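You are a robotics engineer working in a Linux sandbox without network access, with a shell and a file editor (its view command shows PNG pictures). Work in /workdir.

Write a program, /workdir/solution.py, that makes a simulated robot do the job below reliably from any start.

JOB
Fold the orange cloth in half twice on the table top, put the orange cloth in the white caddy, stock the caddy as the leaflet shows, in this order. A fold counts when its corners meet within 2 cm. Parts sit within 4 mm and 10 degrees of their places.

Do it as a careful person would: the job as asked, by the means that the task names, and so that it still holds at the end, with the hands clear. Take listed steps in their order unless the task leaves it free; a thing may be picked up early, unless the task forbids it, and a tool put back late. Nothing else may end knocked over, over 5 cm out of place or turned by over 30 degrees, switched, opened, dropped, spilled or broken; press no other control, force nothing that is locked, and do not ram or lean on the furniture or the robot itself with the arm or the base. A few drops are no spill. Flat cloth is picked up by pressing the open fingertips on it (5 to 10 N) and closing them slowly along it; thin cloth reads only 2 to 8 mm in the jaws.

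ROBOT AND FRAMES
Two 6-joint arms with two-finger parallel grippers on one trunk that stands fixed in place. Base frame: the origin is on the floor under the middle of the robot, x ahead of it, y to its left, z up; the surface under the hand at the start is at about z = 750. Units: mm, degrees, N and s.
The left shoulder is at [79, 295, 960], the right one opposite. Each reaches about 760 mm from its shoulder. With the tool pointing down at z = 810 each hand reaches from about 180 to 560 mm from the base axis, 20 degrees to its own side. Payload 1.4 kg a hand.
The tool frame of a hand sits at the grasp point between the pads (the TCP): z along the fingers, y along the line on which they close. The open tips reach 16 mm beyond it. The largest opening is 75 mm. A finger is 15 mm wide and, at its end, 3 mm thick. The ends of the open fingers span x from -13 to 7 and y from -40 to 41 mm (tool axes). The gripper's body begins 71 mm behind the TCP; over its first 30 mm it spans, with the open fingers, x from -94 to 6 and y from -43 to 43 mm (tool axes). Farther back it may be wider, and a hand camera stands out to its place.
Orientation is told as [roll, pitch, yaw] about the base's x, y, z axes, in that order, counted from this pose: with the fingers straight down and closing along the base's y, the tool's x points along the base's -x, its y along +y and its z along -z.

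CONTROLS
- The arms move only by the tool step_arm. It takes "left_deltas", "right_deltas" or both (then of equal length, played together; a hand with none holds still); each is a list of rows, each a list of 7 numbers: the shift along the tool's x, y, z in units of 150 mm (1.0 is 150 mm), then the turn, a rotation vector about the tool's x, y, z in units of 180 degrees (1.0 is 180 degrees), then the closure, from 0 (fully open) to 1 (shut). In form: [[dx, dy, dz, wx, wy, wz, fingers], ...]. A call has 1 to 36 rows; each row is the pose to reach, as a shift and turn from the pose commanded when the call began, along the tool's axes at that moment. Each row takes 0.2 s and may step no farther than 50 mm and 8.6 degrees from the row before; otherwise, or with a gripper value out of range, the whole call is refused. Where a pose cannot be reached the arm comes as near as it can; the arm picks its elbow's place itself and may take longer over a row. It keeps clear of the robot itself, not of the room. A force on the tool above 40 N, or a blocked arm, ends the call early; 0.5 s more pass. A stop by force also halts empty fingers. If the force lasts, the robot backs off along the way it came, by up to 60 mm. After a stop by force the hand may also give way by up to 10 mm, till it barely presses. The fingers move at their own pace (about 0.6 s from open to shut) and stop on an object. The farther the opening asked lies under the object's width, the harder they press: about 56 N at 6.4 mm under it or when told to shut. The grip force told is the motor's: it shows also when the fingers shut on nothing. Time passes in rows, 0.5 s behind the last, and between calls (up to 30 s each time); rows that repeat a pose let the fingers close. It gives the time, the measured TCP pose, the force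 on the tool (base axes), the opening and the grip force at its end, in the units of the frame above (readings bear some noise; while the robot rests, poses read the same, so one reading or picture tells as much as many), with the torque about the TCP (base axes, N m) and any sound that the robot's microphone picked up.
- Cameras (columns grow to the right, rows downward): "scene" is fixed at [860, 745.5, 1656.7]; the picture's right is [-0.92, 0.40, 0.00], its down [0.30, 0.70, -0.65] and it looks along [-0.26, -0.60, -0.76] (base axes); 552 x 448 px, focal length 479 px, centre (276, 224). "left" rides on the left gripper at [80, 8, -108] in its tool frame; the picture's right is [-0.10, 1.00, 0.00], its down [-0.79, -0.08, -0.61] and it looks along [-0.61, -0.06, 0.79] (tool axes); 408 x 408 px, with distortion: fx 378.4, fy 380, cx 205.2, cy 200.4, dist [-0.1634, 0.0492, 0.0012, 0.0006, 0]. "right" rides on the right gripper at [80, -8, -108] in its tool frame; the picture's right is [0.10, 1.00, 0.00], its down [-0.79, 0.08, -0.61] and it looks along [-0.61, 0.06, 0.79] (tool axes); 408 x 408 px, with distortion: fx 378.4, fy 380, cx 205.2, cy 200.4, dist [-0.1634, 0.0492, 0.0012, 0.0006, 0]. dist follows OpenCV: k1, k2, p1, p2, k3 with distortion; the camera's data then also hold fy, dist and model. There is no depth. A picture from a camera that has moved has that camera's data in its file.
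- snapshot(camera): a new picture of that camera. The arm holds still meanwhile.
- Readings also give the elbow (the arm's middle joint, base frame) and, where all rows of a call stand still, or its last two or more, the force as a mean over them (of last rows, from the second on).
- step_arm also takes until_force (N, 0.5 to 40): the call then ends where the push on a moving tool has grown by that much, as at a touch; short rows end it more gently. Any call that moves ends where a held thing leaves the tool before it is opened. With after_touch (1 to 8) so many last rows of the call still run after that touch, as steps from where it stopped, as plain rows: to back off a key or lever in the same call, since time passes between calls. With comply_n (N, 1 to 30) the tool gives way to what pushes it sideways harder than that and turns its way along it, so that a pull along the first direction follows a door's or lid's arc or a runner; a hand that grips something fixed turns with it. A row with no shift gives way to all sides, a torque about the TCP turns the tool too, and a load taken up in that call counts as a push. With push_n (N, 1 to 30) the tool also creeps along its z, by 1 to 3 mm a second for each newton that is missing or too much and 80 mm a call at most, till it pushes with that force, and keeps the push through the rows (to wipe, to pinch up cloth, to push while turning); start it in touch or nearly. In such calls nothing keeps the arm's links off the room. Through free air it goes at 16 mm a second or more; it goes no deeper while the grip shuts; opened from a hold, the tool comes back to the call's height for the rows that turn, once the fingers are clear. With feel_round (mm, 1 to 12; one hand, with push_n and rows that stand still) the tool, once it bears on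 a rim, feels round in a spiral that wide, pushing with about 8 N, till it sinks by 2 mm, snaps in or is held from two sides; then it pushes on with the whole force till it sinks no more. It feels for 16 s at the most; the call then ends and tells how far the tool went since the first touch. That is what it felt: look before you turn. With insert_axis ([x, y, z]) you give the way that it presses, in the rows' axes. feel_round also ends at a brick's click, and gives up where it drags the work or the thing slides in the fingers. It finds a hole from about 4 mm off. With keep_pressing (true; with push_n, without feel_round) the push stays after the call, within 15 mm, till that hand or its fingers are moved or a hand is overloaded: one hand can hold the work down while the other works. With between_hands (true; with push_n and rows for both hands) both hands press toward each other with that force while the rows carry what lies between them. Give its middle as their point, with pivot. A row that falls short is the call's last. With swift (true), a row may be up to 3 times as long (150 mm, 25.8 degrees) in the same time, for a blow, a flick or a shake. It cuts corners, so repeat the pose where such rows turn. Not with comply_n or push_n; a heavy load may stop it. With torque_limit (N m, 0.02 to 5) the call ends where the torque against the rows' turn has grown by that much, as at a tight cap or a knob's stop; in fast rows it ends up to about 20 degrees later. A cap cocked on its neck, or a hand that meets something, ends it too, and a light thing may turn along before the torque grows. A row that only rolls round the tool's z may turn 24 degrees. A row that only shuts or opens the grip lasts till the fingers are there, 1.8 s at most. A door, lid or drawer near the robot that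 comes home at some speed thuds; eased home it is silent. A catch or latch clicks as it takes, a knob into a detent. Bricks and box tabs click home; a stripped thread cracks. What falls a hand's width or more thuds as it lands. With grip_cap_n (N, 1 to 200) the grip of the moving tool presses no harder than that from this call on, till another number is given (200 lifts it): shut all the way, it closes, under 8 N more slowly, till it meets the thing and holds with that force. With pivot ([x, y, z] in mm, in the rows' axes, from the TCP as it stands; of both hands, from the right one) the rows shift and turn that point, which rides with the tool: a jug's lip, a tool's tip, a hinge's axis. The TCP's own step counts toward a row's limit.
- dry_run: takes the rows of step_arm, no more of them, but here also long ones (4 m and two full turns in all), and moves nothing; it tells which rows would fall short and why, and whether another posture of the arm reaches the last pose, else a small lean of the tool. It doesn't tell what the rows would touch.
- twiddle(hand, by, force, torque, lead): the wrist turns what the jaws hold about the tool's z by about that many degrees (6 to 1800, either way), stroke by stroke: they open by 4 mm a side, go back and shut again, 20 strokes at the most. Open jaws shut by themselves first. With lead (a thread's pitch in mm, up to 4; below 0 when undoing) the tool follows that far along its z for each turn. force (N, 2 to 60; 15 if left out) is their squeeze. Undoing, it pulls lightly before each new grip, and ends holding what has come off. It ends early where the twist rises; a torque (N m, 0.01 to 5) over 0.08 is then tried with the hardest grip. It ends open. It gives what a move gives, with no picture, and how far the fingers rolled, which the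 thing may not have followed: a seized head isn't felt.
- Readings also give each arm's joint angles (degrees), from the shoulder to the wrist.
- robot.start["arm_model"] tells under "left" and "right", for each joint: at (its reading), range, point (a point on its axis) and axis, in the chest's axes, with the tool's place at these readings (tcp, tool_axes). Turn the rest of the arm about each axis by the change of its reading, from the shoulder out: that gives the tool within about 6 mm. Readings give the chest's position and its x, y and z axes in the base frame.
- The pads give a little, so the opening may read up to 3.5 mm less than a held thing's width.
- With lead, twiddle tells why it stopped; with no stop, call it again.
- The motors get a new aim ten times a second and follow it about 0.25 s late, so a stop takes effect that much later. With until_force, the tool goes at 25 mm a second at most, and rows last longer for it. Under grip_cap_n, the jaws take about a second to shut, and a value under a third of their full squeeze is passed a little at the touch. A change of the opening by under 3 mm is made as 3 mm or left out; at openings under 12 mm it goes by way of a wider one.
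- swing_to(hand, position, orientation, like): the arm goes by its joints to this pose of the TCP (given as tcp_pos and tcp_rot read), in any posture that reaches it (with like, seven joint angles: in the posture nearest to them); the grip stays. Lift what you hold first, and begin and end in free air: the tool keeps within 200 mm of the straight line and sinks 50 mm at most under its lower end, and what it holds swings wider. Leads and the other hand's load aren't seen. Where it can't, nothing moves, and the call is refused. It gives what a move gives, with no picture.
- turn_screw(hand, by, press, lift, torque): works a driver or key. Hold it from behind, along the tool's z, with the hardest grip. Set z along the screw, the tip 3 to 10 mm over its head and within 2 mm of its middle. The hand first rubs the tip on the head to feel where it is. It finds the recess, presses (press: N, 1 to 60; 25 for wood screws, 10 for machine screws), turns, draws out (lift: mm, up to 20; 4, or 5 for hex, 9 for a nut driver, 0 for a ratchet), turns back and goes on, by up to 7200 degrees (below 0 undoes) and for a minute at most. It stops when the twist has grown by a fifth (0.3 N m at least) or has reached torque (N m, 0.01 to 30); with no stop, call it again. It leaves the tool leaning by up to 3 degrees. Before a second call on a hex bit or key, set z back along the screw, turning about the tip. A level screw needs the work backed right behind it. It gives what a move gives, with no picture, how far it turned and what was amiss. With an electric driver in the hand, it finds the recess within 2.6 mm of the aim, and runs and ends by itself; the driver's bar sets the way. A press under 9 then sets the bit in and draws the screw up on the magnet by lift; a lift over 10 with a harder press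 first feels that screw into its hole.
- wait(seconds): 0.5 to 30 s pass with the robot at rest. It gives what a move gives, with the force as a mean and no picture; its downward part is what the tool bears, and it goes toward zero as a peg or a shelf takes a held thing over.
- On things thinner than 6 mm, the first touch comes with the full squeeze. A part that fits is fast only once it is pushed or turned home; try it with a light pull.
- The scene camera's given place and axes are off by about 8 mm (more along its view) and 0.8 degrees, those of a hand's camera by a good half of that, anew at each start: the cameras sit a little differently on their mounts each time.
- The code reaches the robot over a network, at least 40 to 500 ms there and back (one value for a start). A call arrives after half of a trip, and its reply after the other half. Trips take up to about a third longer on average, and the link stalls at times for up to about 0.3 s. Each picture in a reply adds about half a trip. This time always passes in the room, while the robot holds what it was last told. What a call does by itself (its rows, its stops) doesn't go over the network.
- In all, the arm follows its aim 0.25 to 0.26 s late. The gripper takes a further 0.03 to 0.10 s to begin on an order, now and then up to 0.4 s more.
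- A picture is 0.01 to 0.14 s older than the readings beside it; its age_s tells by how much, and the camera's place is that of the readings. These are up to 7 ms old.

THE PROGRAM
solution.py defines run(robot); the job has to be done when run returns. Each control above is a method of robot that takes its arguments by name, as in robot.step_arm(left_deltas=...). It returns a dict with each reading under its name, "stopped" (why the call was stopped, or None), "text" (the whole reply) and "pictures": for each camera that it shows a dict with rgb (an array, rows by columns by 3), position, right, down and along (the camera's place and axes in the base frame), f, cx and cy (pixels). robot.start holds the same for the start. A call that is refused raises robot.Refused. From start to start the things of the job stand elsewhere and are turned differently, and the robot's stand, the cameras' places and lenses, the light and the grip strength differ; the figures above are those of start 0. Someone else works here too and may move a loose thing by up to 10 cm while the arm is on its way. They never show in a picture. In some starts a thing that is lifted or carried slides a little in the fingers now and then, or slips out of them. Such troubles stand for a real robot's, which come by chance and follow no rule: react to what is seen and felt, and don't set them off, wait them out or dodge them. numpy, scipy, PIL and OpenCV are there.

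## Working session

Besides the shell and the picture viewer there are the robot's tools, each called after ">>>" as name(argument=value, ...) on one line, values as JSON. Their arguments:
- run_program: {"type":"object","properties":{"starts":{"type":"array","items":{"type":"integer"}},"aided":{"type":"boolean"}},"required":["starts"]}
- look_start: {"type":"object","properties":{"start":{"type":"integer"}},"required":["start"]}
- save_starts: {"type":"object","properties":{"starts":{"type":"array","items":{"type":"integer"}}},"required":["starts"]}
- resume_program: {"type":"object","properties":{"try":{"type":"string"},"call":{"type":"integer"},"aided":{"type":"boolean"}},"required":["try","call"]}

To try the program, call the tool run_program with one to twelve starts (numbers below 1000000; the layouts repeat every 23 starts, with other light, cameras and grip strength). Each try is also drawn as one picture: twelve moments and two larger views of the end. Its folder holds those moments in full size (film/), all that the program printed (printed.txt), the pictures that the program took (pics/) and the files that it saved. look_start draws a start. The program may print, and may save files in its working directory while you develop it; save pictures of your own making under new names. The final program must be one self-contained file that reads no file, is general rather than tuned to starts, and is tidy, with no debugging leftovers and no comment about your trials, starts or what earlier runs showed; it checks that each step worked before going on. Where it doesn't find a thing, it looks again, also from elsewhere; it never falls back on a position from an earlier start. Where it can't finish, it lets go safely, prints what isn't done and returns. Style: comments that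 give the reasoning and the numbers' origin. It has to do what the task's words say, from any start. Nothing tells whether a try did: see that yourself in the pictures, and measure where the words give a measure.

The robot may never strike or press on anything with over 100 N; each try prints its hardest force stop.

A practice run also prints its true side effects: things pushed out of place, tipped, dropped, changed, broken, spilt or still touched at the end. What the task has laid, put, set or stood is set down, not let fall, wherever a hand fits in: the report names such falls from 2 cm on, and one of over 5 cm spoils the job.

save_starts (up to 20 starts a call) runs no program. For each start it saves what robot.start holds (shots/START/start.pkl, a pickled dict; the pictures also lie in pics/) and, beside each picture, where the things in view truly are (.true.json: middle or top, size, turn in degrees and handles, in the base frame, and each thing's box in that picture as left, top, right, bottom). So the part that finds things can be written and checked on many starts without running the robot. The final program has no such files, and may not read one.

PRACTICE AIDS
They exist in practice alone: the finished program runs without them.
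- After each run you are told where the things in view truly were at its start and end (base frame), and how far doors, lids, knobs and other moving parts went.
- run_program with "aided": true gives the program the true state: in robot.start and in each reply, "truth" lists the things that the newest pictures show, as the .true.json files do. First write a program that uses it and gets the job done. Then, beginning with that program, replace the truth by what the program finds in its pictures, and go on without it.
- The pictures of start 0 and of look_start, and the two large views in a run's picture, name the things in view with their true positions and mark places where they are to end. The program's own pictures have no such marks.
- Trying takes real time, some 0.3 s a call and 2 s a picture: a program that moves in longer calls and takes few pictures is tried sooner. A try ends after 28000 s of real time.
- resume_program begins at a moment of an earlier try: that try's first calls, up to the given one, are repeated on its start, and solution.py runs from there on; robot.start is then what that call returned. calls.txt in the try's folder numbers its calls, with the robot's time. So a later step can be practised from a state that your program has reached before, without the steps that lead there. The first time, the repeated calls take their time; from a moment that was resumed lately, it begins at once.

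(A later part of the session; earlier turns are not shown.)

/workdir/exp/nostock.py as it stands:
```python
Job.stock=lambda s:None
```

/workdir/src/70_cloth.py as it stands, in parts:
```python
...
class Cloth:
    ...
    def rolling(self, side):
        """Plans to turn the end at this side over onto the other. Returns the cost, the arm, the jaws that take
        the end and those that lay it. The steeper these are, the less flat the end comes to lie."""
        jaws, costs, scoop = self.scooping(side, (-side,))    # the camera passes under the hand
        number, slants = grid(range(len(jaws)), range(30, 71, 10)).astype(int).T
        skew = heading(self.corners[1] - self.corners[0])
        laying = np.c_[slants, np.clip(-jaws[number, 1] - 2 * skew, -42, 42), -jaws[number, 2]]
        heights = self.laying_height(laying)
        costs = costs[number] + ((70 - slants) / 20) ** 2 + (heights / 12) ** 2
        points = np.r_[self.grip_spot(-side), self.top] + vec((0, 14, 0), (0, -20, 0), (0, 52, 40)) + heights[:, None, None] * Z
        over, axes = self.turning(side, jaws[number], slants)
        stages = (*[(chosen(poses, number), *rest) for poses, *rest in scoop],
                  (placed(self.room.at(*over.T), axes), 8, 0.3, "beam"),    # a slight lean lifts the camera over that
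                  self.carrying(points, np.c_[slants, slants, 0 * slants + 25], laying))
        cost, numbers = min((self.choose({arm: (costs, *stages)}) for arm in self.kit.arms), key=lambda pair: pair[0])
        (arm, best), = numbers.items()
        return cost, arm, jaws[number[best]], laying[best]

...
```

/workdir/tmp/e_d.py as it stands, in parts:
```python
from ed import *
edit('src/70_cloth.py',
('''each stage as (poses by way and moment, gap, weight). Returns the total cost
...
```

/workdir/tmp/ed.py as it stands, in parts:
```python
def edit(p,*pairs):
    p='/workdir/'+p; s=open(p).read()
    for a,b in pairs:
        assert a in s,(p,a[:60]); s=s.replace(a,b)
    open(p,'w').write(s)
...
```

```bash
cd /workdir; cat src/25_shape.py; cat src/90_run.py
```

```text
# ------------------------------------------------------------------ keeping clear

# The hand as balls (x, y, z, radius) in tool axes, after pictures of it. For a finger, y counts
# outward from its pad.
FINGER_BALLS = np.array([(x, out, z, r) for z, out, r, xs in (
    (13, 1.5, 3, (-2, 4)), (0, 2, 4, (-13, -4, 4)), (-15, 3, 5, (-22, -9, 4)), (-32, 5, 7, (-32, -14, 4)),
    (-50, 9, 10, (-55, -35, -15, 3)), (-61, 12, 12, (-92, -72, -50, -25, 0))) for x in xs], float)
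BODY_BALLS = np.array([*[(x, y, -78, 16) for x in (-80, -44, -8) for y in (-30, 0, 30)],
                       *[(-44, 0, z, 31) for z in (-105, -135, -165, -185)], (-82, 0, -100, 25),
                       *[(x, 0, -108, 8) for x in (0, 20, 40, 60)], (80, 0, -108, 24)], float)
# Behind the wrist, as far as dry_run keeps the other arm off: its motor, its link, the forearm and the elbow.
# Rows give the way back along upper arm, forearm and link, the way across the link, and the radius.
ARM_BALLS = np.array([(0, 0, 0, 70, 34), (0, 0, 0.6 * WRIST_LINK, 0, 48),
                      *[(0, s, WRIST_LINK, 0, 40 if s < 250 else 75) for s in range(0, 260, 50)]])
TIP_BALLS = 10    # so many of the first balls are the fingers' ends
FINGERTIPS = vec(2, 0, 16)
SIGHT = unit(vec(-0.42, 0, 0.91))    # tool axes: the middle of what the camera sees past the open fingers
# Where a hand waits: drawn back to its own side, out of the other's way and of the scene camera's view.
PARKED = {"left": (vec(230, 470, 1000), tool(20, 20)), "right": (vec(230, -470, 1000), tool(-20, 20))}


def body(arm, pose, gap):
    """The hand, its load and the forearm as balls in the base frame."""
    finger = FINGER_BALLS + vec(0, gap / 2, 0, 0)
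    hand = np.vstack([np.stack([finger, finger * vec(1, -1, 1, 1)], 1).reshape(-1, 4), BODY_BALLS, arm.load])
    q = inverse(arm.side, pose)
    ways = np.concatenate([links(q), links(q + vec(0, 0, 0, 90, 0, 0))[..., 2:, :]], -2)
    forearm = (pose[0] + pose[1] @ WRIST_IN_TOOL)[..., None, :] - ARM_BALLS[:, :4] @ ways
    centres = np.concatenate([pose[0][..., None, :] + hand[:, :3] @ pose[1].swapaxes(-1, -2), forearm], -2)
    radii = np.broadcast_to(np.r_[hand[:, 3], ARM_BALLS[:, 4]], centres.shape[:-1])
    return np.concatenate([centres, radii[..., None]], -1)


def clearance(balls, others):
    """For each ball, the air between it and the nearest of the others."""
    a, b = balls[..., :3], others[..., :3]
    squares = (a * a).sum(-1)[..., None] + (b * b).sum(-1)[..., None, :] - 2 * a @ b.swapaxes(-1, -2)
    return (np.sqrt(np.maximum(squares, 0)) - others[..., None, :, 3]).min(-1) - balls[..., 3]


def box(pose, xs, ys, zs):
    """A box over these ranges in a pose's frame, as its middle's pose and its half sizes."""
    low, high = np.array([xs, ys, zs], float).T
    return (carried(pose, (low + high) / 2), pose[1]), (high - low) / 2


def off_box(balls, pose, half):
    beyond = abs((balls[..., :3] - pose[0]) @ pose[1]) - half
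    return norm(np.maximum(beyond, 0)) + np.minimum(beyond.max(-1), 0) - balls[..., 3]


def placed(point, axes, anchor=FINGERTIPS):
    """The pose with these axes that brings `anchor` (tool axes) to `point`."""
    place = point - (axes @ anchor[..., None])[..., 0]
    return place, np.broadcast_to(axes, (*place.shape, 3))


def fingertips(arm):
    return carried(arm.pose, FINGERTIPS)


class Room:
    """What the hands keep clear of, by name: boxes, and things made of balls. Its frame has its origin
    on the table's near edge, x along that edge to the right and y into the table."""

    def __init__(self, arms):
        self.arms, self.frame = arms, None
        self.berth = 0    # mm that are kept from the things over and above the margins
        base = np.zeros(3), np.eye(3)
        # The robot's beam and turrets reach as far as dry_run lets a hand come. Until the table has
        # been searched, the hands stay above bottle height.
        self.boxes = {"beam": [box(base, (-100, 173), (-440, 440), (755, 858))],
                      "unknown": [box(base, (0, 2000), (-2000, 2000), (0, TABLE_Z + 125))]}
        self.things = {"turrets": np.array([(*place[:2], z, 75) for place in TURRET.values() for z in (880, 940)])}

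    def at(self, x, y, z=0.0):
        return carried(self.frame, np.stack(np.broadcast_arrays(x, y, z), -1))

    def local(self, points):
        return (points - self.frame[0]) @ self.frame[1]

    def other(self, arm):
        return next(other for other in self.arms.values() if other is not arm)

    def air(self, balls, but=()):
        """For each ball of a hand, the air around it. The fingers' ends may touch the table."""
        gaps = [clearance(balls, np.vstack([thing for name, thing in self.things.items() if name not in but])) - self.berth]
        for name, boxes in self.boxes.items():
            for one in boxes if name not in but else ():
                gaps.append(off_box(balls, *one))
                if name == "table":
                    gaps[-1] += 4    # its height is well known
                    gaps[-1][..., :TIP_BALLS] = 100
        return np.min(gaps, 0)

    def misfits(self, arm, pose, gap, but=(), margin=10):
        """By how much a pose comes too near to the joints' limits and to all that is not named in `but`."""
        balls, other, q = body(arm, pose, gap), self.other(arm), arm.joints(pose)
        # The robot refuses to come near its beam, and goes by the motors' readings.
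        beam = off_box(body(arm, forward(arm.side, q), gap), *self.boxes["beam"][0]).min(-1, keepdims=True)
        out = [6 - joint_room(q), (margin - self.air(balls, but)) / 3, 2 * (3 - beam) * ("beam" not in but)]
        if other.side not in but:
            out.append(crowding(balls, body(other, other.pose, other.gap)))
        return np.maximum(np.concatenate(out, -1), 0)

    def strain(self, *args, **options):
        return (self.misfits(*args, **options) ** 2).sum(-1)

    def contrive(self, wishes, gap, like):
        """Turns each hand as little as need be about its fingertips, so that it is within reach and clear;
        least readily about the line on which it closes, which would twist the cloth. A wish is (point, axes)
        by arm. Returns the poses by arm."""
        but = [arm.side for arm in wishes]

        def poses(x):
            return {arm: placed(point, axes @ turn(x[..., 3 * i:3 * i + 3]))
                    for i, (arm, (point, axes)) in enumerate(wishes.items())}

        def misses(x):
            tried = poses(x)
            out = [x / np.tile((40, 10, 20), len(wishes)), *[self.misfits(arm, pose, gap, but) for arm, pose in tried.items()]]
            if len(tried) == 2:
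                out.append(crowding(*[body(arm, pose, gap) for arm, pose in tried.items()]))
            return np.concatenate(out, -1)

        def slope(step):
            tried = misses(start + step + 0.01 * np.eye(len(step) + 1, len(step), -1))
            return (tried[1:] - tried[0]).T / 0.01

        start = np.concatenate([turn_of(axes.T @ like[arm][1]) for arm, (_, axes) in wishes.items()])
        fit = least_squares(lambda step: misses(start + step), 0 * start, slope, x_scale=10, ftol=1e-3, max_nfev=25)
        return poses(start + fit.x)

    def route(self, arm, goal, but=()):
        """The clearest of the ways that rise, go over by the joints and come down, and its strain."""
        start, gap = arm.pose, max(arm.gap, arm.opening)
        ends = self.strain(arm, stacked([start, goal]), gap, but, margin=18).max()    # no way avoids these

        def rise(pose, height, back, aside):
            way = Z - back * pose[1][:, 2] * vec(1, 1, 0) - back * toward(arm.bearing(pose[0]))
            way += aside * toward(heading(pose[0] - self.other(arm).pose[0]))
            q = arm.joints(shifted(pose, np.outer(np.linspace(0, height, int(height / 25) + 1), way)), 16)
            # Where the wrist would come near a limit, the hand leans instead.
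            q[:, 3:] = np.clip(q, np.minimum(JOINT_LOW + 6, q[0]), np.maximum(JOINT_HIGH - 6, q[0]))[:, 3:]
            return list(zip(*flawed(arm.side, q, arm.flaws)))

        best = (np.inf, None, None)
        asides = (0,) if self.other(arm).side in but else (0, 0.9)
        weights = vec(1, 1, 900, 200) / 150
        for up, down, back, aside in sorted(grid(*[(0, 45, 95, 150, 210)] * 2, (0, 0.35), asides), key=weights.dot):
            detour = weights @ (up, down, back, aside)
            if best[0] < detour + 0.3:
                break
            first, last = rise(start, up, back, aside), rise(goal, down, back, aside)[::-1]
            way = [*first[1:], *arm.arc(first[-1], last[0]), *last[1:]]
            strains = self.strain(arm, stacked(way), gap, but, margin=18)
            # Going straight up or down beside a thing is safe at any distance, crossing is not.
            strain = max(strains.max() - ends, 0) + strains[len(first) - 1:-len(last)].sum()
            best = min(best, (strain + detour, strain, way), key=lambda option: option[0])
        return best[2], best[1]

    def travel(self, arm, goal, but=(), opening=None, speed=230, ask=True):
        """Takes a hand through free air to a pose; an empty other hand that is in the way is parked."""
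        other = self.other(arm)
        way, strain = self.route(arm, goal, (*but, other.side))
        if crowding(body(arm, stacked(way), arm.gap), body(other, other.pose, other.gap)).any():
            if ask and not len(other.load):
                self.park(other, ask=False)
            way, strain = self.route(arm, goal, but)
        if strain > 300:
            raise Trouble(f"the {arm.side} hand has no clear way")
        stopped = arm.move(*way, speed=speed, opening=opening)
        if stopped == "out of reach":    # the robot finds the arms too near to each other
            self.step_aside(arm)
            stopped = arm.move(*self.route(arm, goal, but)[0], speed=speed)
        if stopped:
            raise Trouble(f"the {arm.side} hand was stopped on its way: {stopped}")

    def step_aside(self, arm):
        """Moves a hand by 60 mm to where it has the most room."""
        poses = placed(arm.pose[0] + 60 * unit(grid((-1, 0, 1), (-1, 0, 1), (0.3, 1))), arm.pose[1], np.zeros(3))
        arm.move(chosen(poses, self.strain(arm, poses, arm.gap, margin=25).argmin()), speed=100)

    def park(self, arm, ask=True):
        if apart(arm.pose, PARKED[arm.side])[0] > 40:
            self.travel(arm, PARKED[arm.side], ask=ask)


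def crowding(balls, others):
    """By how much two arms are too near. The robot's own check refuses moves from about 15 mm on, and goes
    by the motors' readings."""
    return np.maximum(40 - clearance(balls, others), 0) / 3


# ------------------------------------------------------------------ the job

class Job:
    """The steps in their order, each checked, and tried again where it has gone wrong."""

    def __init__(self, robot):
        self.survey = Survey(robot)
        self.room, self.kit = self.survey.room, Kit(self.survey)
        self.cloth, self.stocking = Cloth(self.kit), Stocking(self.kit)
        # A picture that shows too little can also upset a fit.
        self.mishaps = Trouble, robot.Refused, ValueError, cv2.error
        self.undone = ["first fold", "second fold", "cloth in the caddy",
                       *[f"{part.name} in its hole" for part in self.kit.parts]]

    def attempt(self, step, part=None, tries=5):
        """Runs a step, which may concern a part, until it succeeds or has had its tries."""
        trouble = None
        for _ in range(tries):
            try:
                if trouble is not None:
                    self.recover(trouble, part)
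                return step() if part is None else step(part)
            except self.mishaps as new:
                print(f"Trouble: {new}")
                trouble = new
        raise trouble

    def recover(self, trouble, part):
        kit = self.kit
        self.cloth.after_trouble()
        kit.after_trouble()
        if kit.part not in (None, part):
            kit.set_down(kit.free_spots(kit.part))
        if isinstance(trouble, Cramped):
            kit.make_room(part)

    def clear_cloth(self):
        """Takes the bottles off the cloth and out of the hands' way."""
        kit = self.kit
        for part in sorted(kit.parts, key=lambda part: self.room.local(part.pose[0])[0]):
            if not part.slim and self.room.local(part.balls()[:, :3])[:, 0].min() < CLOTH_WORK[0]:
                try:
                    self.attempt(kit.clear, part)
                except self.mishaps:
                    if part.pose is None or not part.upright:    # one that stands can be worked round
                        raise

    def fold_and_put_in(self):
        cloth, room = self.cloth, self.room
        # The parts topple at a touch, and so they do when their board is pushed.
        room.berth, room.boxes["board"] = 8, [box(room.frame, (420, TABLE_END), (5, 260), (0, BOARD))]
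        self.attempt(cloth.first_fold, tries=3)
        self.undone.remove("first fold")
        self.attempt(cloth.second_fold, tries=2)
        if self.attempt(cloth.corners_meet):
            self.undone.remove("second fold")
        self.attempt(lambda: self.stocking.locate(cloth.hands[LEFT]))
        self.attempt(cloth.put_in, tries=2)
        if not self.attempt(cloth.is_in):
            raise Trouble("the cloth does not lie in the tray")
        self.undone.remove("cloth in the caddy")
        room.berth = 0
        del room.boxes["board"]

    def stock(self):
        self.undone.append("caddy back in its place")
        self.attempt(self.stocking.bring)
        for part in self.kit.parts:
            try:
                self.attempt(self.stocking.stock, part, 7)
                self.undone.remove(f"{part.name} in its hole")
            except self.mishaps:
                self.let_go()    # the other parts can still be stocked
        self.attempt(self.stocking.put_back)
        self.undone.remove("caddy back in its place")

    def work(self):
        self.attempt(self.survey.begin, tries=2)
        self.attempt(self.kit.begin, tries=2)
        self.clear_cloth()
        self.fold_and_put_in()
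        self.stock()

    def let_go(self):
        """Sets down whatever a hand still holds."""
        self.attempt(lambda: self.recover(None, None), tries=3)

    def withdraw(self):
        self.let_go()
        for arm in self.kit.arms:
            self.attempt(lambda: self.room.park(arm), tries=2)


def run(robot):
    job = Job(robot)
    for stage in (job.work, job.withdraw):
        try:
            stage()
        except job.mishaps as trouble:
            print(f"Given up: {trouble}")
    print("Not done: " + ", ".join(job.undone) if job.undone else "The job is done.")
```

```bash
cd /workdir; cat src/65_kit.py
```

```text
# ------------------------------------------------------------------ handling the parts

SEEN = 0.27    # a part that is there shows 0.35 to 0.9 of its edges, a wrong guess under 0.25
# Tool axes: the place on the pads where a part's axis is to lie. A lying part is taken nearer to the
# fingertips, which then stay off the table.
PAD, PAD_END = vec(-3, 0, 0), vec(0, 0, 8)
# Heights at which a part is gripped: on its straight flank, with the fingertips just above a hole's rim.
GRIP_HEIGHTS = {"spray": 58, "refill bottle": 57, "water bottle": 57, "funnel": 62, "brush": 62}
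SEARCHED = 285    # mm from the table's edge: the strip in which the things of the job stand
CLOTH_WORK = vec(500, 65)    # a hand at the cloth's right end reaches this far to the right and into the table
NO_LOAD = np.zeros((0, 4))


class Cramped(Trouble):
    """No hand has the room to take a part."""


def backed(pose, distance):
    return pose[0] - distance * pose[1][..., 2], pose[1]


def stands(pose):
    return pose[1][2, 2] > 0.9


class Kit:
    """Finds the five parts, and carries them."""

    def __init__(self, survey):
        self.survey, self.room, self.arms = survey, survey.room, list(survey.arms.values())
        self.parts = [Part(name) for name in OUTLINES]
        self.views, self.seated = [], []
        self.level = np.zeros((0, 3))    # places where a bottle can stand
        self.arm = self.part = self.hold = None    # who carries what, and its pose in the hand

    def note(self, part, pose):
        part.pose = pose
        self.room.things.pop(part.name, None)
        if pose is not None:
            self.room.things[part.name] = part.balls()

    def others(self, part):
        return [other for other in self.parts if other is not part and other.pose is not None]

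    def balls(self):
        return np.vstack([NO_LOAD, *[part.balls() for part in self.others(None)]])

    def check(self, part, view, pose, slack=10):
        """The pose near a guess at which a part rests, and the share of its edges that the picture shows."""
        pose = part.resting(pose[0], pose[1][:, 2])
        spread = (slack, slack, 3, 0.5, 0.5) if stands(pose) else (slack, 3, slack, 0.8, 12)
        pose, share = part.fit(view, pose, spread, self.others(part), (HOLE_DEPTH + 1) * (stands(pose) and part.slim))
        if share > SEEN:
            self.see_level(part, view, pose)
        # One picture tells the distance poorly: the part is where the sight meets its resting height.
        rest, sight = part.resting(pose[0], pose[1][:, 2]), unit(carried(pose, part.length / 2 * Z) - view.pose[0])
        return shifted(rest, at_height(sight, 0) * (rest[0] - pose[0])[2] / sight[2] * (sight[2] < -0.4)), share

    def see_level(self, part, view, pose):
        """Notes whether a part rests on the brown table, on the cloth or on the grey board."""
        if stands(pose):
            points = pose[0] + (part.radii[0] + 5) * toward(np.arange(0, 360, 15))
        else:
            points = carried(pose, grid(vec(-1, 1) * (part.radius + 4), [0], np.linspace(0, 60, 12)))
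        points[:, 2] = TABLE_Z + BOARD / 2
        seen = view.shows(view.project(points)) & (view.pose[0][2] > TABLE_Z + 0.4 * norm(points - view.pose[0]))
        for one, place in [(part, pose), *[(other, other.pose) for other in self.others(part)]]:
            seen &= ~one.covers(points, view.pose[0], place)
        if seen.sum() > 3:
            brown = pick(cv2.GaussianBlur(warmth(view), (0, 0), 1.0), view.project(points[seen]))
            part.level = np.median(np.select([brown < 0.6, brown < 4.2], [BOARD, 0], 3.5))

    def recognise(self, part, views):
        """A part's likeliest pose in the pictures, or None, and whether two of them agree on it."""
        places = self.room.at(*grid(np.arange(-250, TABLE_END, 4), np.arange(-8, SEARCHED + 10, 4)).T)
        places = places[np.any([view.shows(view.project(places + 40 * Z)) for view in views], 0)]
        best = (SEEN + 0.05, None, False)
        for lying in (False, True):
            part.level = BOARD / 2
            guess = part.search(views, places, lying)
            fits = sorted((self.check(part, view, guess, 5) for view in views), key=lambda fit: -fit[1])[:2]
            shares = [share for _, share in fits if share >= 0] or [0]
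            if np.mean(shares) > best[0] and self.room.local(carried(fits[0][0], part.length / 2 * Z))[1] < SEARCHED + 10:
                agreed = len(shares) == 2 and shares[1] > 0.7 * SEEN
                best = np.mean(shares), blend(fits[0][0], fits[1][0], 0.5 * agreed), agreed
                if best[0] > 0.6:
                    break
        return best[1:]

    def find(self, parts, x=520):
        """Looks along the table, first around x, until these parts are found."""
        for part in parts:
            self.note(part, None)
        # An unknown part may stand anywhere.
        self.room.boxes["unknown"] = [box(self.room.frame, (-600, TABLE_END), (0, 900), (0, 125))]
        areas = [self.room.at(*grid((middle - 125, middle + 125), (10, 250), (40,)).T) for middle in
                 np.minimum(x + vec(0, 0, 0, -150, -150, 100, 100, -350, -350, -550, -550), TABLE_END - 110)]
        self.views, hinted = [], None
        while areas and len(self.views) < 16 and any(part.pose is None for part in parts):
            # What one picture alone has shown is looked at next, but not twice running.
            hinted = None if hinted is None else carried(hinted, grid((-40, 40), (-40, 40), (0, 100)))
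            area = areas.pop(0) if hinted is None else hinted
            for arm in sorted(self.arms, key=lambda arm: norm(area.mean(0) - TURRET[arm.side])):
                pose = self.survey.vantage(arm, area, 380 if hinted is None else 320, self.views[-2:])
                if pose is not None:
                    self.room.travel(arm, pose, ("unknown",) * bool(fingertips(arm)[2] < TABLE_Z + 125), FULL_GAP)
                    self.views.append(self.survey.picture(arm))
                    break
            followed, hinted = hinted is not None, None
            for part in parts:
                if part.pose is None and len(self.views) >= 2:
                    pose, agreed = self.recognise(part, self.views[-4:])
                    self.note(part, pose if agreed else None)
                    hinted = hinted if agreed or followed or pose is None else pose
        del self.room.boxes["unknown"]
        if any(part.pose is None for part in parts):
            raise Trouble("not found: " + ", ".join(part.name for part in parts if part.pose is None))
        self.level = np.unique(np.vstack([self.level, self.level_spots()]).round(), axis=0)

    def begin(self):
        # Behind the strip stand other things: low ones first, then sprayers and a carton, and on the
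        # left the leaflet.
        frame, brush = self.room.frame, self.parts[-1]
        self.room.boxes["behind"] = [box(frame, (190, TABLE_END), (SEARCHED, 900), (0, 75)),
                                     box(frame, (190, TABLE_END), (400, 900), (0, 135)),
                                     box(frame, (-600, 190), (370, 900), (0, 300))]
        self.find(self.parts)
        if brush.upright:    # it stands near the right end of a block, which may be turned by 15 degrees
            self.room.boxes["holder"] = [box((at_height(brush.pose[0], TABLE_Z), frame[1]), (-96, 30), (-35, 35), (0, 38))]

    def ratings(self, arm, poses, gap, part, back):
        """How ill each of many poses suits the hand, together with the ways up from it and `back` to where
        it looks with open fingers; inf where it cannot be."""
        costs = np.full(len(poses[0]), np.inf)
        rooms = joint_room(arm.joints(poses))
        tried = np.flatnonzero(rooms.min(1) > 3)
        poses, but = chosen(poses, tried), (part.name, self.room.other(arm).side)
        misfits = np.hstack([self.room.misfits(arm, pose, width, but) for pose, width in
                             ((poses, gap), (shifted(poses, 50 * Z), gap), (backed(poses, back), min(gap + 20, FULL_GAP)))])
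        cramped = (np.maximum(25 - rooms[tried], 0) ** 2).sum(1) / 400
        tips = body(arm, poses, gap)[:, :TIP_BALLS]
        fits = (misfits.max(1, initial=0) < 2) & ((tips[..., 2] - tips[..., 3]).min(1, initial=np.inf) > TABLE_Z + 3)
        costs[tried] = np.where(fits, (misfits ** 2).sum(1) / 3 + cramped, np.inf)
        return costs

    def opening(self, part):
        return 2 * part.radius + 18

    def reach_in(self, part, height):
        """How far the hand goes forward from where it looks to where it grips."""
        return part.length - height + 32 if part.upright else 65

    def plan(self, part, goals, heights):
        """The arm, the grip (as a pose of the hand in the part's frame) and the one of the goals that best
        let the part be taken and set down; or None."""
        # Tilts count from the part's length. The camera sees a held part and its hole best when the
        # hand leans a little; a part that stays lying is best taken from above.
        if stands(goals[0]):
            tilts = np.arange(-65, 66, 13 if part.upright else 5)
            awkward = ((tilts - 15) / 40) ** 2
        else:
            tilts = np.r_[-130:-49:10, 50:131:10]
            awkward = ((abs(tilts) - 90) / 40) ** 2
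        azimuths = np.arange(0, 360, 9)
        grips = grid(heights, tilts, azimuths)
        local = placed(grips[:, :1] * Z, tool(grips[:, 2], grips[:, 1]), PAD if part.upright else PAD_END)
        best, way_in = (np.inf, None), self.reach_in(part, min(heights))
        for arm in self.arms:
            taking = self.ratings(arm, compose(part.pose, local), self.opening(part), part, way_in).reshape(-1, len(azimuths))
            useful = np.flatnonzero(np.repeat(np.isfinite(taking.min(1)), len(azimuths)))
            for rank, goal in enumerate(goals if len(useful) else ()):
                setting = np.full(len(grips), np.inf)
                setting[useful] = self.ratings(arm, compose(goal, chosen(local, useful)), self.opening(part) - 6, part, way_in)
                setting = setting.reshape(taking.shape)
                costs = (taking + (setting.min(1, keepdims=True) if stands(goal) else setting)).ravel()
                costs += np.interp(grips[:, 1], tilts, awkward) + 0.3 * rank
                if costs.min() < best[0]:
                    best = costs.min(), (arm, chosen(local, costs.argmin()), goal)
        return best[1]

    def take(self, part, goals, heights):
        """Grips a part and lifts it. Returns the one of the goals that it is to go to."""
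        for _ in range(6):
            plan = self.plan(part, goals, heights)
            if plan is None:
                raise Cramped(f"no hand can take the {part.name} and set it down")
            arm, local, goal = plan
            way_in, before = self.reach_in(part, local[0][2]), part.pose
            self.room.travel(arm, backed(compose(before, local), way_in), (), min(self.opening(part) + 20, FULL_GAP))
            pose, share = self.check(part, self.survey.picture(arm), before)
            if share < SEEN:
                self.find([part], self.room.local(before[0])[0])
                continue
            self.note(part, pose)
            if apart(before, pose)[0] > 15:
                continue
            grasp = compose(pose, local)
            if not arm.move(backed(grasp, way_in - 10), backed(grasp, 18), speed=110, opening=self.opening(part)):
                arm.move(grasp, speed=50)
                arm.settle(grasp, 2.5, 1)
                grip({arm: [0] * 3}, grip_cap_n=45)
                if abs(arm.gap + 1.5 - 2 * part.radius) < 3:
                    # The pads have centred the part between them; its x axis is taken along theirs.
                    place, axes = relative(arm.pose, pose)
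                    axis, start = unit(axes[:, 2] * vec(1, 0, 1)), arm.pose
                    if not arm.move(shifted(start, 12 * Z), shifted(start, 45 * Z), speed=60, free=False):
                        if part.upright and not part.slim:
                            self.level = np.vstack([self.level, pose[0]])
                        self.note(part, None)
                        self.arm, self.part = arm, part
                        self.holding((place * vec(1, 0, 1), np.c_[np.cross(Y, axis), Y, axis]))
                        return goal
                    arm.move(shifted(arm.pose, -6 * Z), speed=30, free=False)    # it slid out: let it stand again
                grip({arm: [self.opening(part)] * 2})
            arm.move(backed(arm.pose, way_in), speed=100)
        raise Trouble(f"the {part.name} could not be gripped")

    def holding(self, hold):
        self.hold = hold
        self.arm.load = NO_LOAD if hold is None else self.part.balls(hold)
        if hold is None:
            self.arm = self.part = None

    @property
    def held(self):
        return compose(self.arm.pose, self.hold)

    def in_hand(self, view, felt=False):
        """Corrects the held part's pose by a picture. Returns whether the part was seen. Its depth in
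        the grip is kept unless it has clearly slid; if that depth was `felt`, it is kept anyway."""
        part, arm = self.part, self.arm
        others = self.others(part)
        pose, height = self.held, norm(self.hold[0])
        if part.slim:
            pose, share = part.fit(view, part.swung(view, pose, height), (1, 1.5, 0.8, 1, 1), others)
        else:
            pose, share = part.fit(view, pose, (8, 1.5, 0.8, 1, 5), others)
        if not felt and part.radius > 10:
            slid, slid_share = part.fit(view, pose, (4, 1.5, 10, 1, 4), others)
            if slid_share > share and norm(slid[0] - pose[0]) > 8:
                pose, share = slid, slid_share
        if 0 <= share < SEEN:
            guesses = [compose(arm.pose, compose((np.zeros(3), about(Y, tilt)), compose(self.hold, (-slide * Z, np.eye(3)))))
                       for slide, tilt in grid((0, 20, 40), (0, 15, -15))]
            other, other_share = max((part.fit(view, guess, (8, 1.5, 10, 1, 8), others) for guess in guesses),
                                     key=lambda fit: fit[1])
            if other_share > share + 0.15:
                pose, share = other, other_share
        if share > 0.6 * SEEN:
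            self.holding(relative(arm.pose, part.swung(view, pose, height) if part.slim else pose))
        return share > 0.6 * SEEN

    def settings(self, foot):
        """The hand's poses all around that stand the held part on `foot`, and how ill each suits it."""
        arm = self.arm
        poses = compose((foot, about(Z, np.arange(0, 360, 3.0))), inverted(self.hold))
        arm.load = NO_LOAD
        but = (self.room.other(arm).side,)
        costs = sum(self.room.strain(arm, pose, self.opening(self.part) - 6, but)
                    for pose in (poses, backed(poses, 50), shifted(poses, 60 * Z))) / 3
        self.holding(self.hold)
        # The camera is to see the foot past the other parts.
        eyes = compose(poses, self.survey.mounts[arm.side])[0][:, None]
        sights = (foot + HOLE_DEPTH * Z + unit(eyes - foot) * np.arange(20, 120, 10)[:, None]) @ np.eye(3, 4)
        costs += 0.7 * (clearance(sights, np.vstack([self.balls(), np.zeros(4)])).min(1) < 4)
        return poses, costs + (np.maximum(25 - joint_room(arm.joints(poses)), 0) ** 2).sum(1) / 400

    def setting(self, foot, like=None):
        """The hand's pose that stands the held part on `foot`, turned as it suits best or as in `like`."""
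        if like is not None:
            return compose((foot, about(Z, heading(like[1] @ self.hold[1][:, 1]) - 90)), inverted(self.hold))
        poses, costs = self.settings(foot)
        if costs.min() > 60:
            raise Trouble(f"the hand cannot set the {self.part.name} down as it holds it")
        return chosen(poses, costs.argmin())

    def release(self):
        """Opens the fingers where the part rests, draws back and takes a picture of it."""
        arm, part = self.arm, self.part
        arm.relax()
        pose, height = self.held, norm(self.hold[0])
        grip({arm: [arm.gap + 6, self.opening(part) - 6]})
        self.holding(None)
        self.note(part, part.resting(pose[0], pose[1][:, 2]))
        start = arm.pose
        arm.move(backed(start, 15), backed(start, 35), speed=70)
        back, wider = backed(start, self.reach_in(part, height)), min(self.opening(part) + 14, FULL_GAP)
        roomy = self.room.air(body(arm, blend(start, back, 0.8), wider), (part.name,)).min() > 8
        arm.move(back, speed=110, opening=wider if roomy else None)
        return self.survey.picture(arm)

    def level_spots(self):
        """Places well to the right of the cloth where the pictures show only board or only wood."""
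        spots = self.room.at(*grid(np.arange(490, TABLE_END - 25, 10), np.arange(40, 250, 10), (2,)).T)
        disc = np.vstack([radius * toward(np.arange(0, 360, 20)) for radius in (9, 18, 27)])
        plain, grey = np.zeros((2, len(spots)))
        for view in self.views:
            view = view.without(self.balls())
            seen = view.project(spots[:, None] + disc)
            brown = pick(cv2.GaussianBlur(warmth(view), (0, 0), 1.5), seen)
            even = (np.ptp(brown, axis=1) < 1.3) & (brown.min(1) > -1.6) & (brown.max(1) < 4)
            plain += np.where(even, 1, -1) * view.shows(seen).all(1)
            grey += (0.6 - brown.mean(1)) * (even & view.shows(seen).all(1))
        spots[:, 2] = TABLE_Z + BOARD * (grey > 0)
        return spots[plain > 0]

    def free_spots(self, part):
        """Up to five level places for a part, as poses, with the most room around them."""
        air = self.room.air(np.c_[self.level + 35 * Z, np.full(len(self.level), 18)], ("table", part.name))
        places = self.room.local(self.level)[:, :2]
        air[(places < CLOTH_WORK + 35).all(1)] = 0
        rating = np.minimum(air, 50) - abs(places[:, 0] - 540) / 20
        spots = []
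        for index in np.argsort(-rating):
            if air[index] > 8 and all(norm(self.level[index] - other) > 35 for other in spots):
                spots.append(self.level[index])
        if not spots:
            raise Trouble("there is no free place to stand a bottle")
        return [(spot, np.eye(3)) for spot in spots[:5]]

    def clear(self, part):
        """Stands a bottle on a free place, if it lies or is in the way of the work on the cloth."""
        goals = self.free_spots(part)
        if self.part is None:
            if part.pose is None:
                self.find([part])
            if part.upright and (self.room.local(part.pose[0])[:2] > CLOTH_WORK).any():
                return
            heights = GRIP_HEIGHTS[part.name] - (vec(0) if part.upright else vec(5, 17))
            if not part.upright and self.plan(part, goals, heights) is None:
                self.lay_out(part, lambda: self.plan(part, self.free_spots(part), heights))
            goals = [self.take(part, self.free_spots(part), heights)]
        self.set_down(goals)

    def lay_out(self, part, suits):
        """Moves a lying part to where a hand can take it aslant, as `suits` tells for the place noted."""
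        start, middle, by_foot = part.pose, part.length / 2 * Z, (14, 27, 40)
        for x, y in ((330, 130), (650, 170), (530, 90), self.room.local(carried(start, middle))[:2]):
            goals = []
            for angle in range(0, 360, 30):
                goal = placed(self.room.at(x, y, part.radius + 2), along(toward(angle)), middle)
                self.note(part, goal)
                if self.room.air(part.balls(), (part.name, "table")).min() > 5 and suits():
                    goals.append(goal)
            self.note(part, start)
            if goals and self.plan(part, goals, by_foot):
                break
        else:
            raise Cramped(f"no hand can take the lying {part.name}")
        goal = self.take(part, goals, by_foot)
        spin = about(Z, heading(goal[1][:, 2]) - heading(self.held[1][:, 2]))
        pose = placed(carried(goal, middle), spin @ self.arm.pose[1], carried(self.hold, middle))
        self.room.travel(self.arm, shifted(pose, 35 * Z), speed=170)
        self.arm.move(shifted(pose, 10 * Z), shifted(pose, -5 * Z), speed=30, free=False)
        pose, share = self.check(part, self.release(), part.pose)
        self.note(part, pose)

    def make_room(self, part):
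        """Sets the nearest standing bottle farther away from a part."""
        def distance(pose):
            return norm((pose[0] - part.pose[0])[:2])

        for other in sorted(self.others(part), key=lambda other: distance(other.pose)):
            if other.upright and not other.slim and other not in self.seated:
                goals = [goal for goal in self.free_spots(other) if distance(goal) > distance(other.pose) + 20]
                goals.sort(key=distance, reverse=True)
                if goals and self.plan(other, goals, (GRIP_HEIGHTS[other.name],)):
                    return self.set_down([self.take(other, goals, (GRIP_HEIGHTS[other.name],))])
        raise Trouble(f"no room can be made around the {part.name}")

    def set_down(self, goals):
        """Stands the held part on the one of these free places that suits the hand best."""
        arm, part = self.arm, self.part
        foot = min((goal[0] for goal in goals), key=lambda foot: self.settings(foot)[1].min())
        pose, part.level = self.setting(foot), foot[2] - TABLE_Z
        self.room.travel(arm, shifted(pose, 40 * Z), speed=170)
        arm.move(shifted(pose, 25 * Z), speed=60)
        self.in_hand(self.survey.picture(arm))
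        pose = self.setting(foot, pose)
        if arm.move(shifted(pose, 12 * Z), shifted(pose, -7 * Z), speed=25, free=False) and (arm.pose[0] - pose[0])[2] > 5:
            self.level = self.level[norm(self.level - foot) > 40]
            raise Trouble(f"the hand cannot come down there with the {part.name}")
        pose, share = self.check(part, self.release(), part.pose)
        self.note(part, pose if share > SEEN else None)
        if share < SEEN:
            raise Trouble(f"the {part.name} does not stand")

    def after_trouble(self):
        """Finds out whether a carried part is still in the hand, and empties a hand that has lost it."""
        if self.views:    # a search was broken off
            self.room.boxes.pop("unknown", None)
        arm = self.arm
        if arm is not None and (arm.gap < 5 or not self.in_hand(self.survey.picture(arm))):
            self.holding(None)
        for arm in self.arms:
            if arm is not self.arm and arm.opening < arm.gap - 2:
                grip({arm: [min(arm.gap + 14, FULL_GAP)] * 2})
                arm.move(backed(arm.pose, 40), speed=80)
```

```bash
cd /workdir; cat exp/j1.py; cat exp/h4.py; cat fake.py | head -120
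```

```text
_print=print
def print(*a,**k):
    if a and str(a[0]).startswith(('Trouble','Given')):
        log('TROUBLE',traceback.format_exc()); _print('['+str(a[0])[:70]+']',end=' ')
    else: _print(*a,**k)
def after(cls,name,f):
    g=getattr(cls,name)
    def h(s,*a,**k):
        r=g(s,*a,**k); f(s,r,*a); return r
    setattr(cls,name,h)
def say(*a): _print(*a,round(NOW['t']),end='| '); log('@@',*a)
def GG(n): return gaps(n) if NOW['robot'].start.get('truth') else ''
after(Kit,'begin',lambda s,r:(log('## parts',*[P(p) for p in s.parts]),say('found')))
after(Job,'clear_cloth',lambda s,r:say('clear'))
after(Cloth,'corners_meet',lambda s,r:say(f'F{s.layers//2}',int(r),GG(2 if s.layers==2 else 6)))
after(Cloth,'is_in',lambda s,r:(log('STATE in',TS()),say('in',int(r),GG(6))))
after(Stocking,'bring',lambda s,r:say('drawn'))
after(Stocking,'stock',lambda s,r,p:say(p.name[:3]))
after(Stocking,'put_back',lambda s,r:say('back',(s.spot()-s.home).round(),GG(6)))
def culprit(room,arm,pose,gap=4):
    b=body(arm,pose,gap); out=[]
    q=arm.joints(pose)
    if joint_room(q).min()<6: out.append(f'j{joint_room(q).argmin()}:{joint_room(q).min():.0f}')
    for n,t in room.things.items():
        c=clearance(b,t)-room.berth
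        if c.min()<10: out.append(f'{n[:5]}#{c.argmin()}:{c.min():.0f}')
    for n,bs in room.boxes.items():
        c=np.min([off_box(b,*x) for x in bs],0)
        if n=='table': c+=4; c[:TIP_BALLS]=100
        if c.min()<10: out.append(f'{n}#{c.argmin()}:{c.min():.0f}')
    return out
_lay=Cloth.lay
def lay(s,takes,corners,way):
    w=s.above(takes,corners,*way[-1]); w={a:(s.room.at(*p),ax) for a,(p,ax) in w.items()}; P={a:placed(*x) for a,x in w.items()}
    r=_con(s.room,w,4,P)
    _print(f'F{s.layers}',*[f"{a.side[0]} {takes[a][1].round()}->{s.jaws(r[a][1],takes[a][1][2]).round()[:2]} {' '.join(culprit(s.room,a,P[a]))}" for a in w],end=' ')
    if len(w)==2:
        A,B=[body(a,P[a],4) for a in w]; c=clearance(A,B)
        if c.min()<40: _print(f'crowd {c.min():.0f} #{c.argmin()}-#{clearance(B,A).argmin()}',end=' ')
    _print(end='|| ')
    if s.layers==2: _print(); raise SystemExit if 0 else KeyError
    return _lay(s,takes,corners,way)
Cloth.lay=lay
_print=print
def print(*a,**k):
    if a and a[0]=='s': return
    _print(*a,**k)
_sc2=Cloth.scoop
def scoop(s,takes,wary):
    _print('scoop',*[t[1][:2].round() for t in takes.values()],s.inset,end=' '); return _sc2(s,takes,wary)
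Cloth.scoop=scoop
# kinematic stand-in for the robot, to catch plain bugs before a run
import pickle,sys,json,os,time,numpy as np
os.makedirs('/workdir/tmp/fk',exist_ok=True); os.chdir('/workdir/tmp/fk')
G={}; exec(compile(open('/workdir/tmp/sol.py').read(),'/workdir/tmp/sol.py','exec'),G)
class R:
    class Refused(Exception): pass
    def __init__(s,n):
        s.start=pickle.load(open(f'/workdir/shots/{n}/start.pkl','rb')); s.start['truth']=json.load(open(f'/workdir/shots/{n}/pics/000_scene.true.json'))['things']
        s.c={h:(np.array(s.start[h+'_tcp_pos']),G['from_rpy'](s.start[h+'_tcp_rot'])) for h in('left','right')}; s.t=0; s.gap={h:75. for h in s.c}
        s.m={h:G['stated_mount'](s,h) for h in s.c}
    def rep(s):
        r=dict(s.start); r['stopped']=None; r['text']=''; r['time_s']=round(s.t,1); r['pictures']=dict(r['pictures'])
        for h,(p,A) in s.c.items():
            r[h+'_tcp_pos']=p.tolist(); r[h+'_tcp_rot']=G['to_rpy'](A).tolist(); c=G['compose']((p,A),s.m[h]); r[h+'_finger_gap']=max(s.gap[h],3)
            r['pictures'][h]=dict(r['pictures'][h],position=c[0],right=c[1][:,0],down=c[1][:,1],along=c[1][:,2])
        return r
    def step_arm(s,**k):
        for h in s.c:
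            if h+'_deltas' in k:
                d=np.array(k[h+'_deltas']); assert len(d)<=36; p,A=s.c[h]; s.c[h]=(p+A@d[-1,:3]*150,A@G['turn'](d[-1,3:6]*180)); s.gap[h]=75*(1-d[-1,6]); assert 0<=d[:,6].min()<=d[:,6].max()<=1
        s.t+=len(d)*.2+.7; return s.rep()
    def swing_to(s,hand,position,orientation): s.c[hand]=(np.array(position),G['from_rpy'](orientation)); s.t+=2.5; return s.rep()
    def snapshot(s,camera): s.t+=.3; return s.rep()
    def wait(s,seconds): s.t+=seconds; return s.rep()
G["Survey"].see_caddy=lambda s,*a:True
G["Survey"].see_edge=lambda s,*a:True
G['true_mount']=lambda v,m:m
if os.path.exists('/workdir/exp/fakes.py'): exec(open('/workdir/exp/fakes.py').read(),G)
for n in sys.argv[1:]: r=R(int(n)); t=time.process_time(); G['START']=int(n); G['run'](r); print(n,'time',round(r.t),'cpu',round(time.process_time()-t,1))
```

```bash
cd /workdir/tmp; cat > e70.py <<'EOF'
from ed import *
edit('src/70_cloth.py',
 ("((70 - slants) / 20) ** 2 + (heights / 12) ** 2","((70 - slants) / 7) ** 2 + (heights / 12) ** 2"),
)
edit('src/25_shape.py',
 ("def contrive(self, wishes, gap, like):","def contrive(self, wishes, gap, like, give=(40, 10, 20)):"),
 ("np.tile((40, 10, 20), len(wishes))","np.tile(give, len(wishes))"),
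)
EOF
python e70.py; cd ..; cat exp/fakes.py | head -60; ./mk.sh exp/j1.py exp/nostock.py exp/h4.py; (python fake.py 13 20 21 16 6 17 2 12 | grep -a "^scoop\|time" > tmp/o1.txt &) ; python fake.py 4 18 0 1 3 5 7 22 | grep -a "^scoop\|time"; sleep 5; cat tmp/o1.txt
```

```text
import json,glob
def _truth():
    T=[]
    for f in glob.glob(f'/workdir/shots/{START}/pics/*.true.json'): T+=json.load(open(f))['things']
    return T
def _begin(s):
    for side,arm in s.arms.items(): arm.swing(PARKED[side])
    c=find(_truth(),'white caddy','top') or find(json.load(open('/workdir/shots/20/pics/000_scene.true.json'))['things'],'white caddy','top')
    s.guess(s.CADDY,np.r_[c['top'][:2],c['yaw']],np.eye(3)); s.room.frame=s.caddy
    s.guess(s.EDGE,np.r_[carried(s.caddy,-170*Y)[:2],c['yaw']],np.eye(3)); return []
Survey.begin=_begin
_TN=dict(zip(OUTLINES,('sealed blue spray','small refill bottle','small water bottle','orange funnel','neck brush')))
def _rec(s,part,views):
    t=find(_truth(),_TN[part.name])
    if t is None: return s.room.at(*{'spray':(560,110),'refill bottle':(500,60),'water bottle':(500,130),'funnel':(500,210),'brush':(563,205)}[part.name],6),np.eye(3)
    c=vec(*t['centre'])
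    if t['tilt']<30: return at_height(c,756),np.eye(3)
    d=s.room.frame[1][:,0]*np.sign(s.room.local(c)[0]-500); return at_height(c,750+part.radius)-d*part.length/2,along(d)
Kit.recognise=lambda *a:(_rec(*a),True)
Kit.level_spots=lambda s:s.room.at(*grid((520,550,640,670),(60,100,140,180),(3,)).T)
Part.fit=lambda s,v,pose,*a:((pose[0]-(5*Z if len(a)>2 and a[0][0]==3 else 0),pose[1]),.6)
sight_caddy=lambda *a:None
_g=grip
def grip(o,**k):
    r=_g(o,**k)
    for a,rows in o.items():
        if rows[-1]==0:
            P=[p for p in NOW['K'].parts if p.pose is not None and clearance(np.r_[a.pose[0],0][None],p.balls())[0]<6]
            if P: a.gap=2*P[0].radius-1.5
    return r
_ki=Kit.__init__
def _kinit(s,*a): NOW['K']=s; _ki(s,*a)
Kit.__init__=_kinit
Stocking.sight_seat=lambda s,p,*a:s.seat(p)
def _meas(s,depth=60):
    g=NOW.pop('goal',None)
    if g is not None: s.corners=g
    elif s.layers==1: s.corners=vec((160,10),(403,45))
    S=s.survey; S.look(min(s.kit.arms,key=lambda a:norm(s.room.at(*s.corners.mean(0))-TURRET[a.side])),s.room.at(*s.corners.T),340)
Cloth.measure=_meas
_dr=Cloth.drag
def _drag(s,a,b):
    _dr(s,a,b); import inspect; NOW['goal']=inspect.currentframe().f_back.f_locals['goals']
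Cloth.drag=_drag
cloth_corner=lambda *a:None
Cloth.has_moved=lambda *a:False
_ci=Cloth.__init__
def _cinit(s,*a): NOW['C']=s; _ci(s,*a)
Cloth.__init__=_cinit
_g2=grip
def grip(o,**k):
    r=_g2(o,**k)
    for a,rows in o.items():
        if rows[-1]==0 and loc(fingertips(a))[1]<8 and 'C' in NOW: a.gap=NOW["C"].top*.45
    return r
Cloth.corners_meet=lambda s:(s.measure(),True)[1]
_isin=Cloth.is_in
Cloth.is_in=lambda s:(_isin(s),True)[1]Traceback (most recent call last):
Traceback (most recent call last):
  File "/workdir/tmp/sol.py", line 2879, in run
    try: _run(Spy(robot))
         ~~~~^^^^^^^^^^^^
  File "/workdir/tmp/sol.py", line 2695, in run
    stage()
    ~~~~~^^
  File "/workdir/tmp/sol.py", line 2676, in work
    self.attempt(self.kit.begin, tries=2)
    ~~~~~~~~~~~~^^^^^^^^^^^^^^^^^^^^^^^^^
  File "/workdir/tmp/sol.py", line 2619, in attempt
    return step() if part is None else step(part)
           ~~~~^^
  File "/workdir/tmp/sol.py", line 2831, in h
    r=g(s,*a,**k); f(s,r,*a); return r
  File "/workdir/tmp/sol.py", line 1495, in begin
    self.find(self.parts)
    ~~~~~~~~~^^^^^^^^^^^^
  File "/workdir/tmp/sol.py", line 1472, in find
    pose = self.survey.vantage(arm, area, 380 if hinted is None else 320, self.views[-2:])
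  File "/workdir/tmp/sol.py", line 2742, in g
    t=time.process_time(); r=f(*a,**k); log(name,show(r),f'{time.process_time()-t:.2f}s'); return r
                                        ~~~^^^^^^^^^^^^^^^^^^^^^^^^^^^^^^^^^^^^^^^^^^^^^^
  File "/workdir/tmp/sol.py", line 2706, in log
    def log(*a): print(f"{NOW.get('t',0):6.1f} c{NOW.get('n',0)}",*a,file=_F,flush=True)
                 ~~~~~^^^^^^^^^^^^^^^^^^^^^^^^^^^^^^^^^^^^^^^^^^^^^^^^^^^^^^^^^^^^^^^^^^
  File "/workdir/tmp/sol.py", line 2870, in print
    _print(*a,**k)
    ~~~~~~^^^^^^^^
  File "/workdir/tmp/sol.py", line 2827, in print
    else: _print(*a,**k)
          ~~~~~~^^^^^^^^
  File "/workdir/tmp/sol.py", line 2827, in print
    else: _print(*a,**k)
          ~~~~~~^^^^^^^^
  File "/workdir/tmp/sol.py", line 2827, in print
    else: _print(*a,**k)
          ~~~~~~^^^^^^^^
RecursionError: maximum recursion depth exceeded

During handling of the above exception, another exception occurred:

Traceback (most recent call last):
  File "/workdir/tmp/sol.py", line 2879, in run
    try: _run(Spy(robot))
         ~~~~^^^^^^^^^^^^
  File "/workdir/tmp/sol.py", line 2695, in run
    stage()
    ~~~~~^^
  File "/workdir/tmp/sol.py", line 2676, in work
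    self.attempt(self.kit.begin, tries=2)
    ~~~~~~~~~~~~^^^^^^^^^^^^^^^^^^^^^^^^^
  File "/workdir/tmp/sol.py", line 2619, in attempt
    return step() if part is None else step(part)
           ~~~~^^
  File "/workdir/tmp/sol.py", line 2831, in h
    r=g(s,*a,**k); f(s,r,*a); return r
  File "/workdir/tmp/sol.py", line 1495, in begin
    self.find(self.parts)
    ~~~~~~~~~^^^^^^^^^^^^
  File "/workdir/tmp/sol.py", line 1472, in find
    pose = self.survey.vantage(arm, area, 380 if hinted is None else 320, self.views[-2:])
  File "/workdir/tmp/sol.py", line 2742, in g
    t=time.process_time(); r=f(*a,**k); log(name,show(r),f'{time.process_time()-t:.2f}s'); return r
                                        ~~~^^^^^^^^^^^^^^^^^^^^^^^^^^^^^^^^^^^^^^^^^^^^^^
  File "/workdir/tmp/sol.py", line 2706, in log
    def log(*a): print(f"{NOW.get('t',0):6.1f} c{NOW.get('n',0)}",*a,file=_F,flush=True)
                 ~~~~~^^^^^^^^^^^^^^^^^^^^^^^^^^^^^^^^^^^^^^^^^^^^^^^^^^^^^^^^^^^^^^^^^^
  File "/workdir/tmp/sol.py", line 2870, in print
    _print(*a,**k)
    ~~~~~~^^^^^^^^
  File "/workdir/tmp/sol.py", line 2827, in print
    else: _print(*a,**k)
          ~~~~~~^^^^^^^^
  File "/workdir/tmp/sol.py", line 2827, in print
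    else: _print(*a,**k)
          ~~~~~~^^^^^^^^
  File "/workdir/tmp/sol.py", line 2827, in print
    else: _print(*a,**k)
          ~~~~~~^^^^^^^^
RecursionError: maximum recursion depth exceeded

During handling of the above exception, another exception occurred:

Traceback (most recent call last):
  File "/workdir/fake.py", line 29, in <module>
    for n in sys.argv[1:]: r=R(int(n)); t=time.process_time(); G['START']=int(n); G['run'](r); print(n,'time',round(r.t),'cpu',round(time.process_time()-t,1))
                                                                                  ~~~~~~~~^^^
  File "/workdir/tmp/sol.py", line 2881, in run
    log(traceback.format_exc()); print('CRASH',repr(e)[:200])
    ~~~^^^^^^^^^^^^^^^^^^^^^^^^
  File "/workdir/tmp/sol.py", line 2706, in log
    def log(*a): print(f"{NOW.get('t',0):6.1f} c{NOW.get('n',0)}",*a,file=_F,flush=True)
                 ~~~~~^^^^^^^^^^^^^^^^^^^^^^^^^^^^^^^^^^^^^^^^^^^^^^^^^^^^^^^^^^^^^^^^^^
  File "/workdir/tmp/sol.py", line 2870, in print
    _print(*a,**k)
    ~~~~~~^^^^^^^^
  File "/workdir/tmp/sol.py", line 2827, in print
    else: _print(*a,**k)
          ~~~~~~^^^^^^^^
  File "/workdir/tmp/sol.py", line 2827, in print
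    else: _print(*a,**k)
          ~~~~~~^^^^^^^^
  File "/workdir/tmp/sol.py", line 2827, in print
    else: _print(*a,**k)
          ~~~~~~^^^^^^^^
RecursionError: maximum recursion depth exceeded
  File "/workdir/fake.py", line 29, in <module>
    for n in sys.argv[1:]: r=R(int(n)); t=time.process_time(); G['START']=int(n); G['run'](r); print(n,'time',round(r.t),'cpu',round(time.process_time()-t,1))
                                                                                  ~~~~~~~~^^^
  File "/workdir/tmp/sol.py", line 2881, in run
    log(traceback.format_exc()); print('CRASH',repr(e)[:200])
    ~~~^^^^^^^^^^^^^^^^^^^^^^^^
  File "/workdir/tmp/sol.py", line 2706, in log
    def log(*a): print(f"{NOW.get('t',0):6.1f} c{NOW.get('n',0)}",*a,file=_F,flush=True)
                 ~~~~~^^^^^^^^^^^^^^^^^^^^^^^^^^^^^^^^^^^^^^^^^^^^^^^^^^^^^^^^^^^^^^^^^^
  File "/workdir/tmp/sol.py", line 2870, in print
    _print(*a,**k)
    ~~~~~~^^^^^^^^
  File "/workdir/tmp/sol.py", line 2827, in print
    else: _print(*a,**k)
          ~~~~~~^^^^^^^^
  File "/workdir/tmp/sol.py", line 2827, in print
    else: _print(*a,**k)
          ~~~~~~^^^^^^^^
  File "/workdir/tmp/sol.py", line 2827, in print
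    else: _print(*a,**k)
          ~~~~~~^^^^^^^^
  [Previous line repeated 993 more times]
RecursionError: maximum recursion depth exceeded
```

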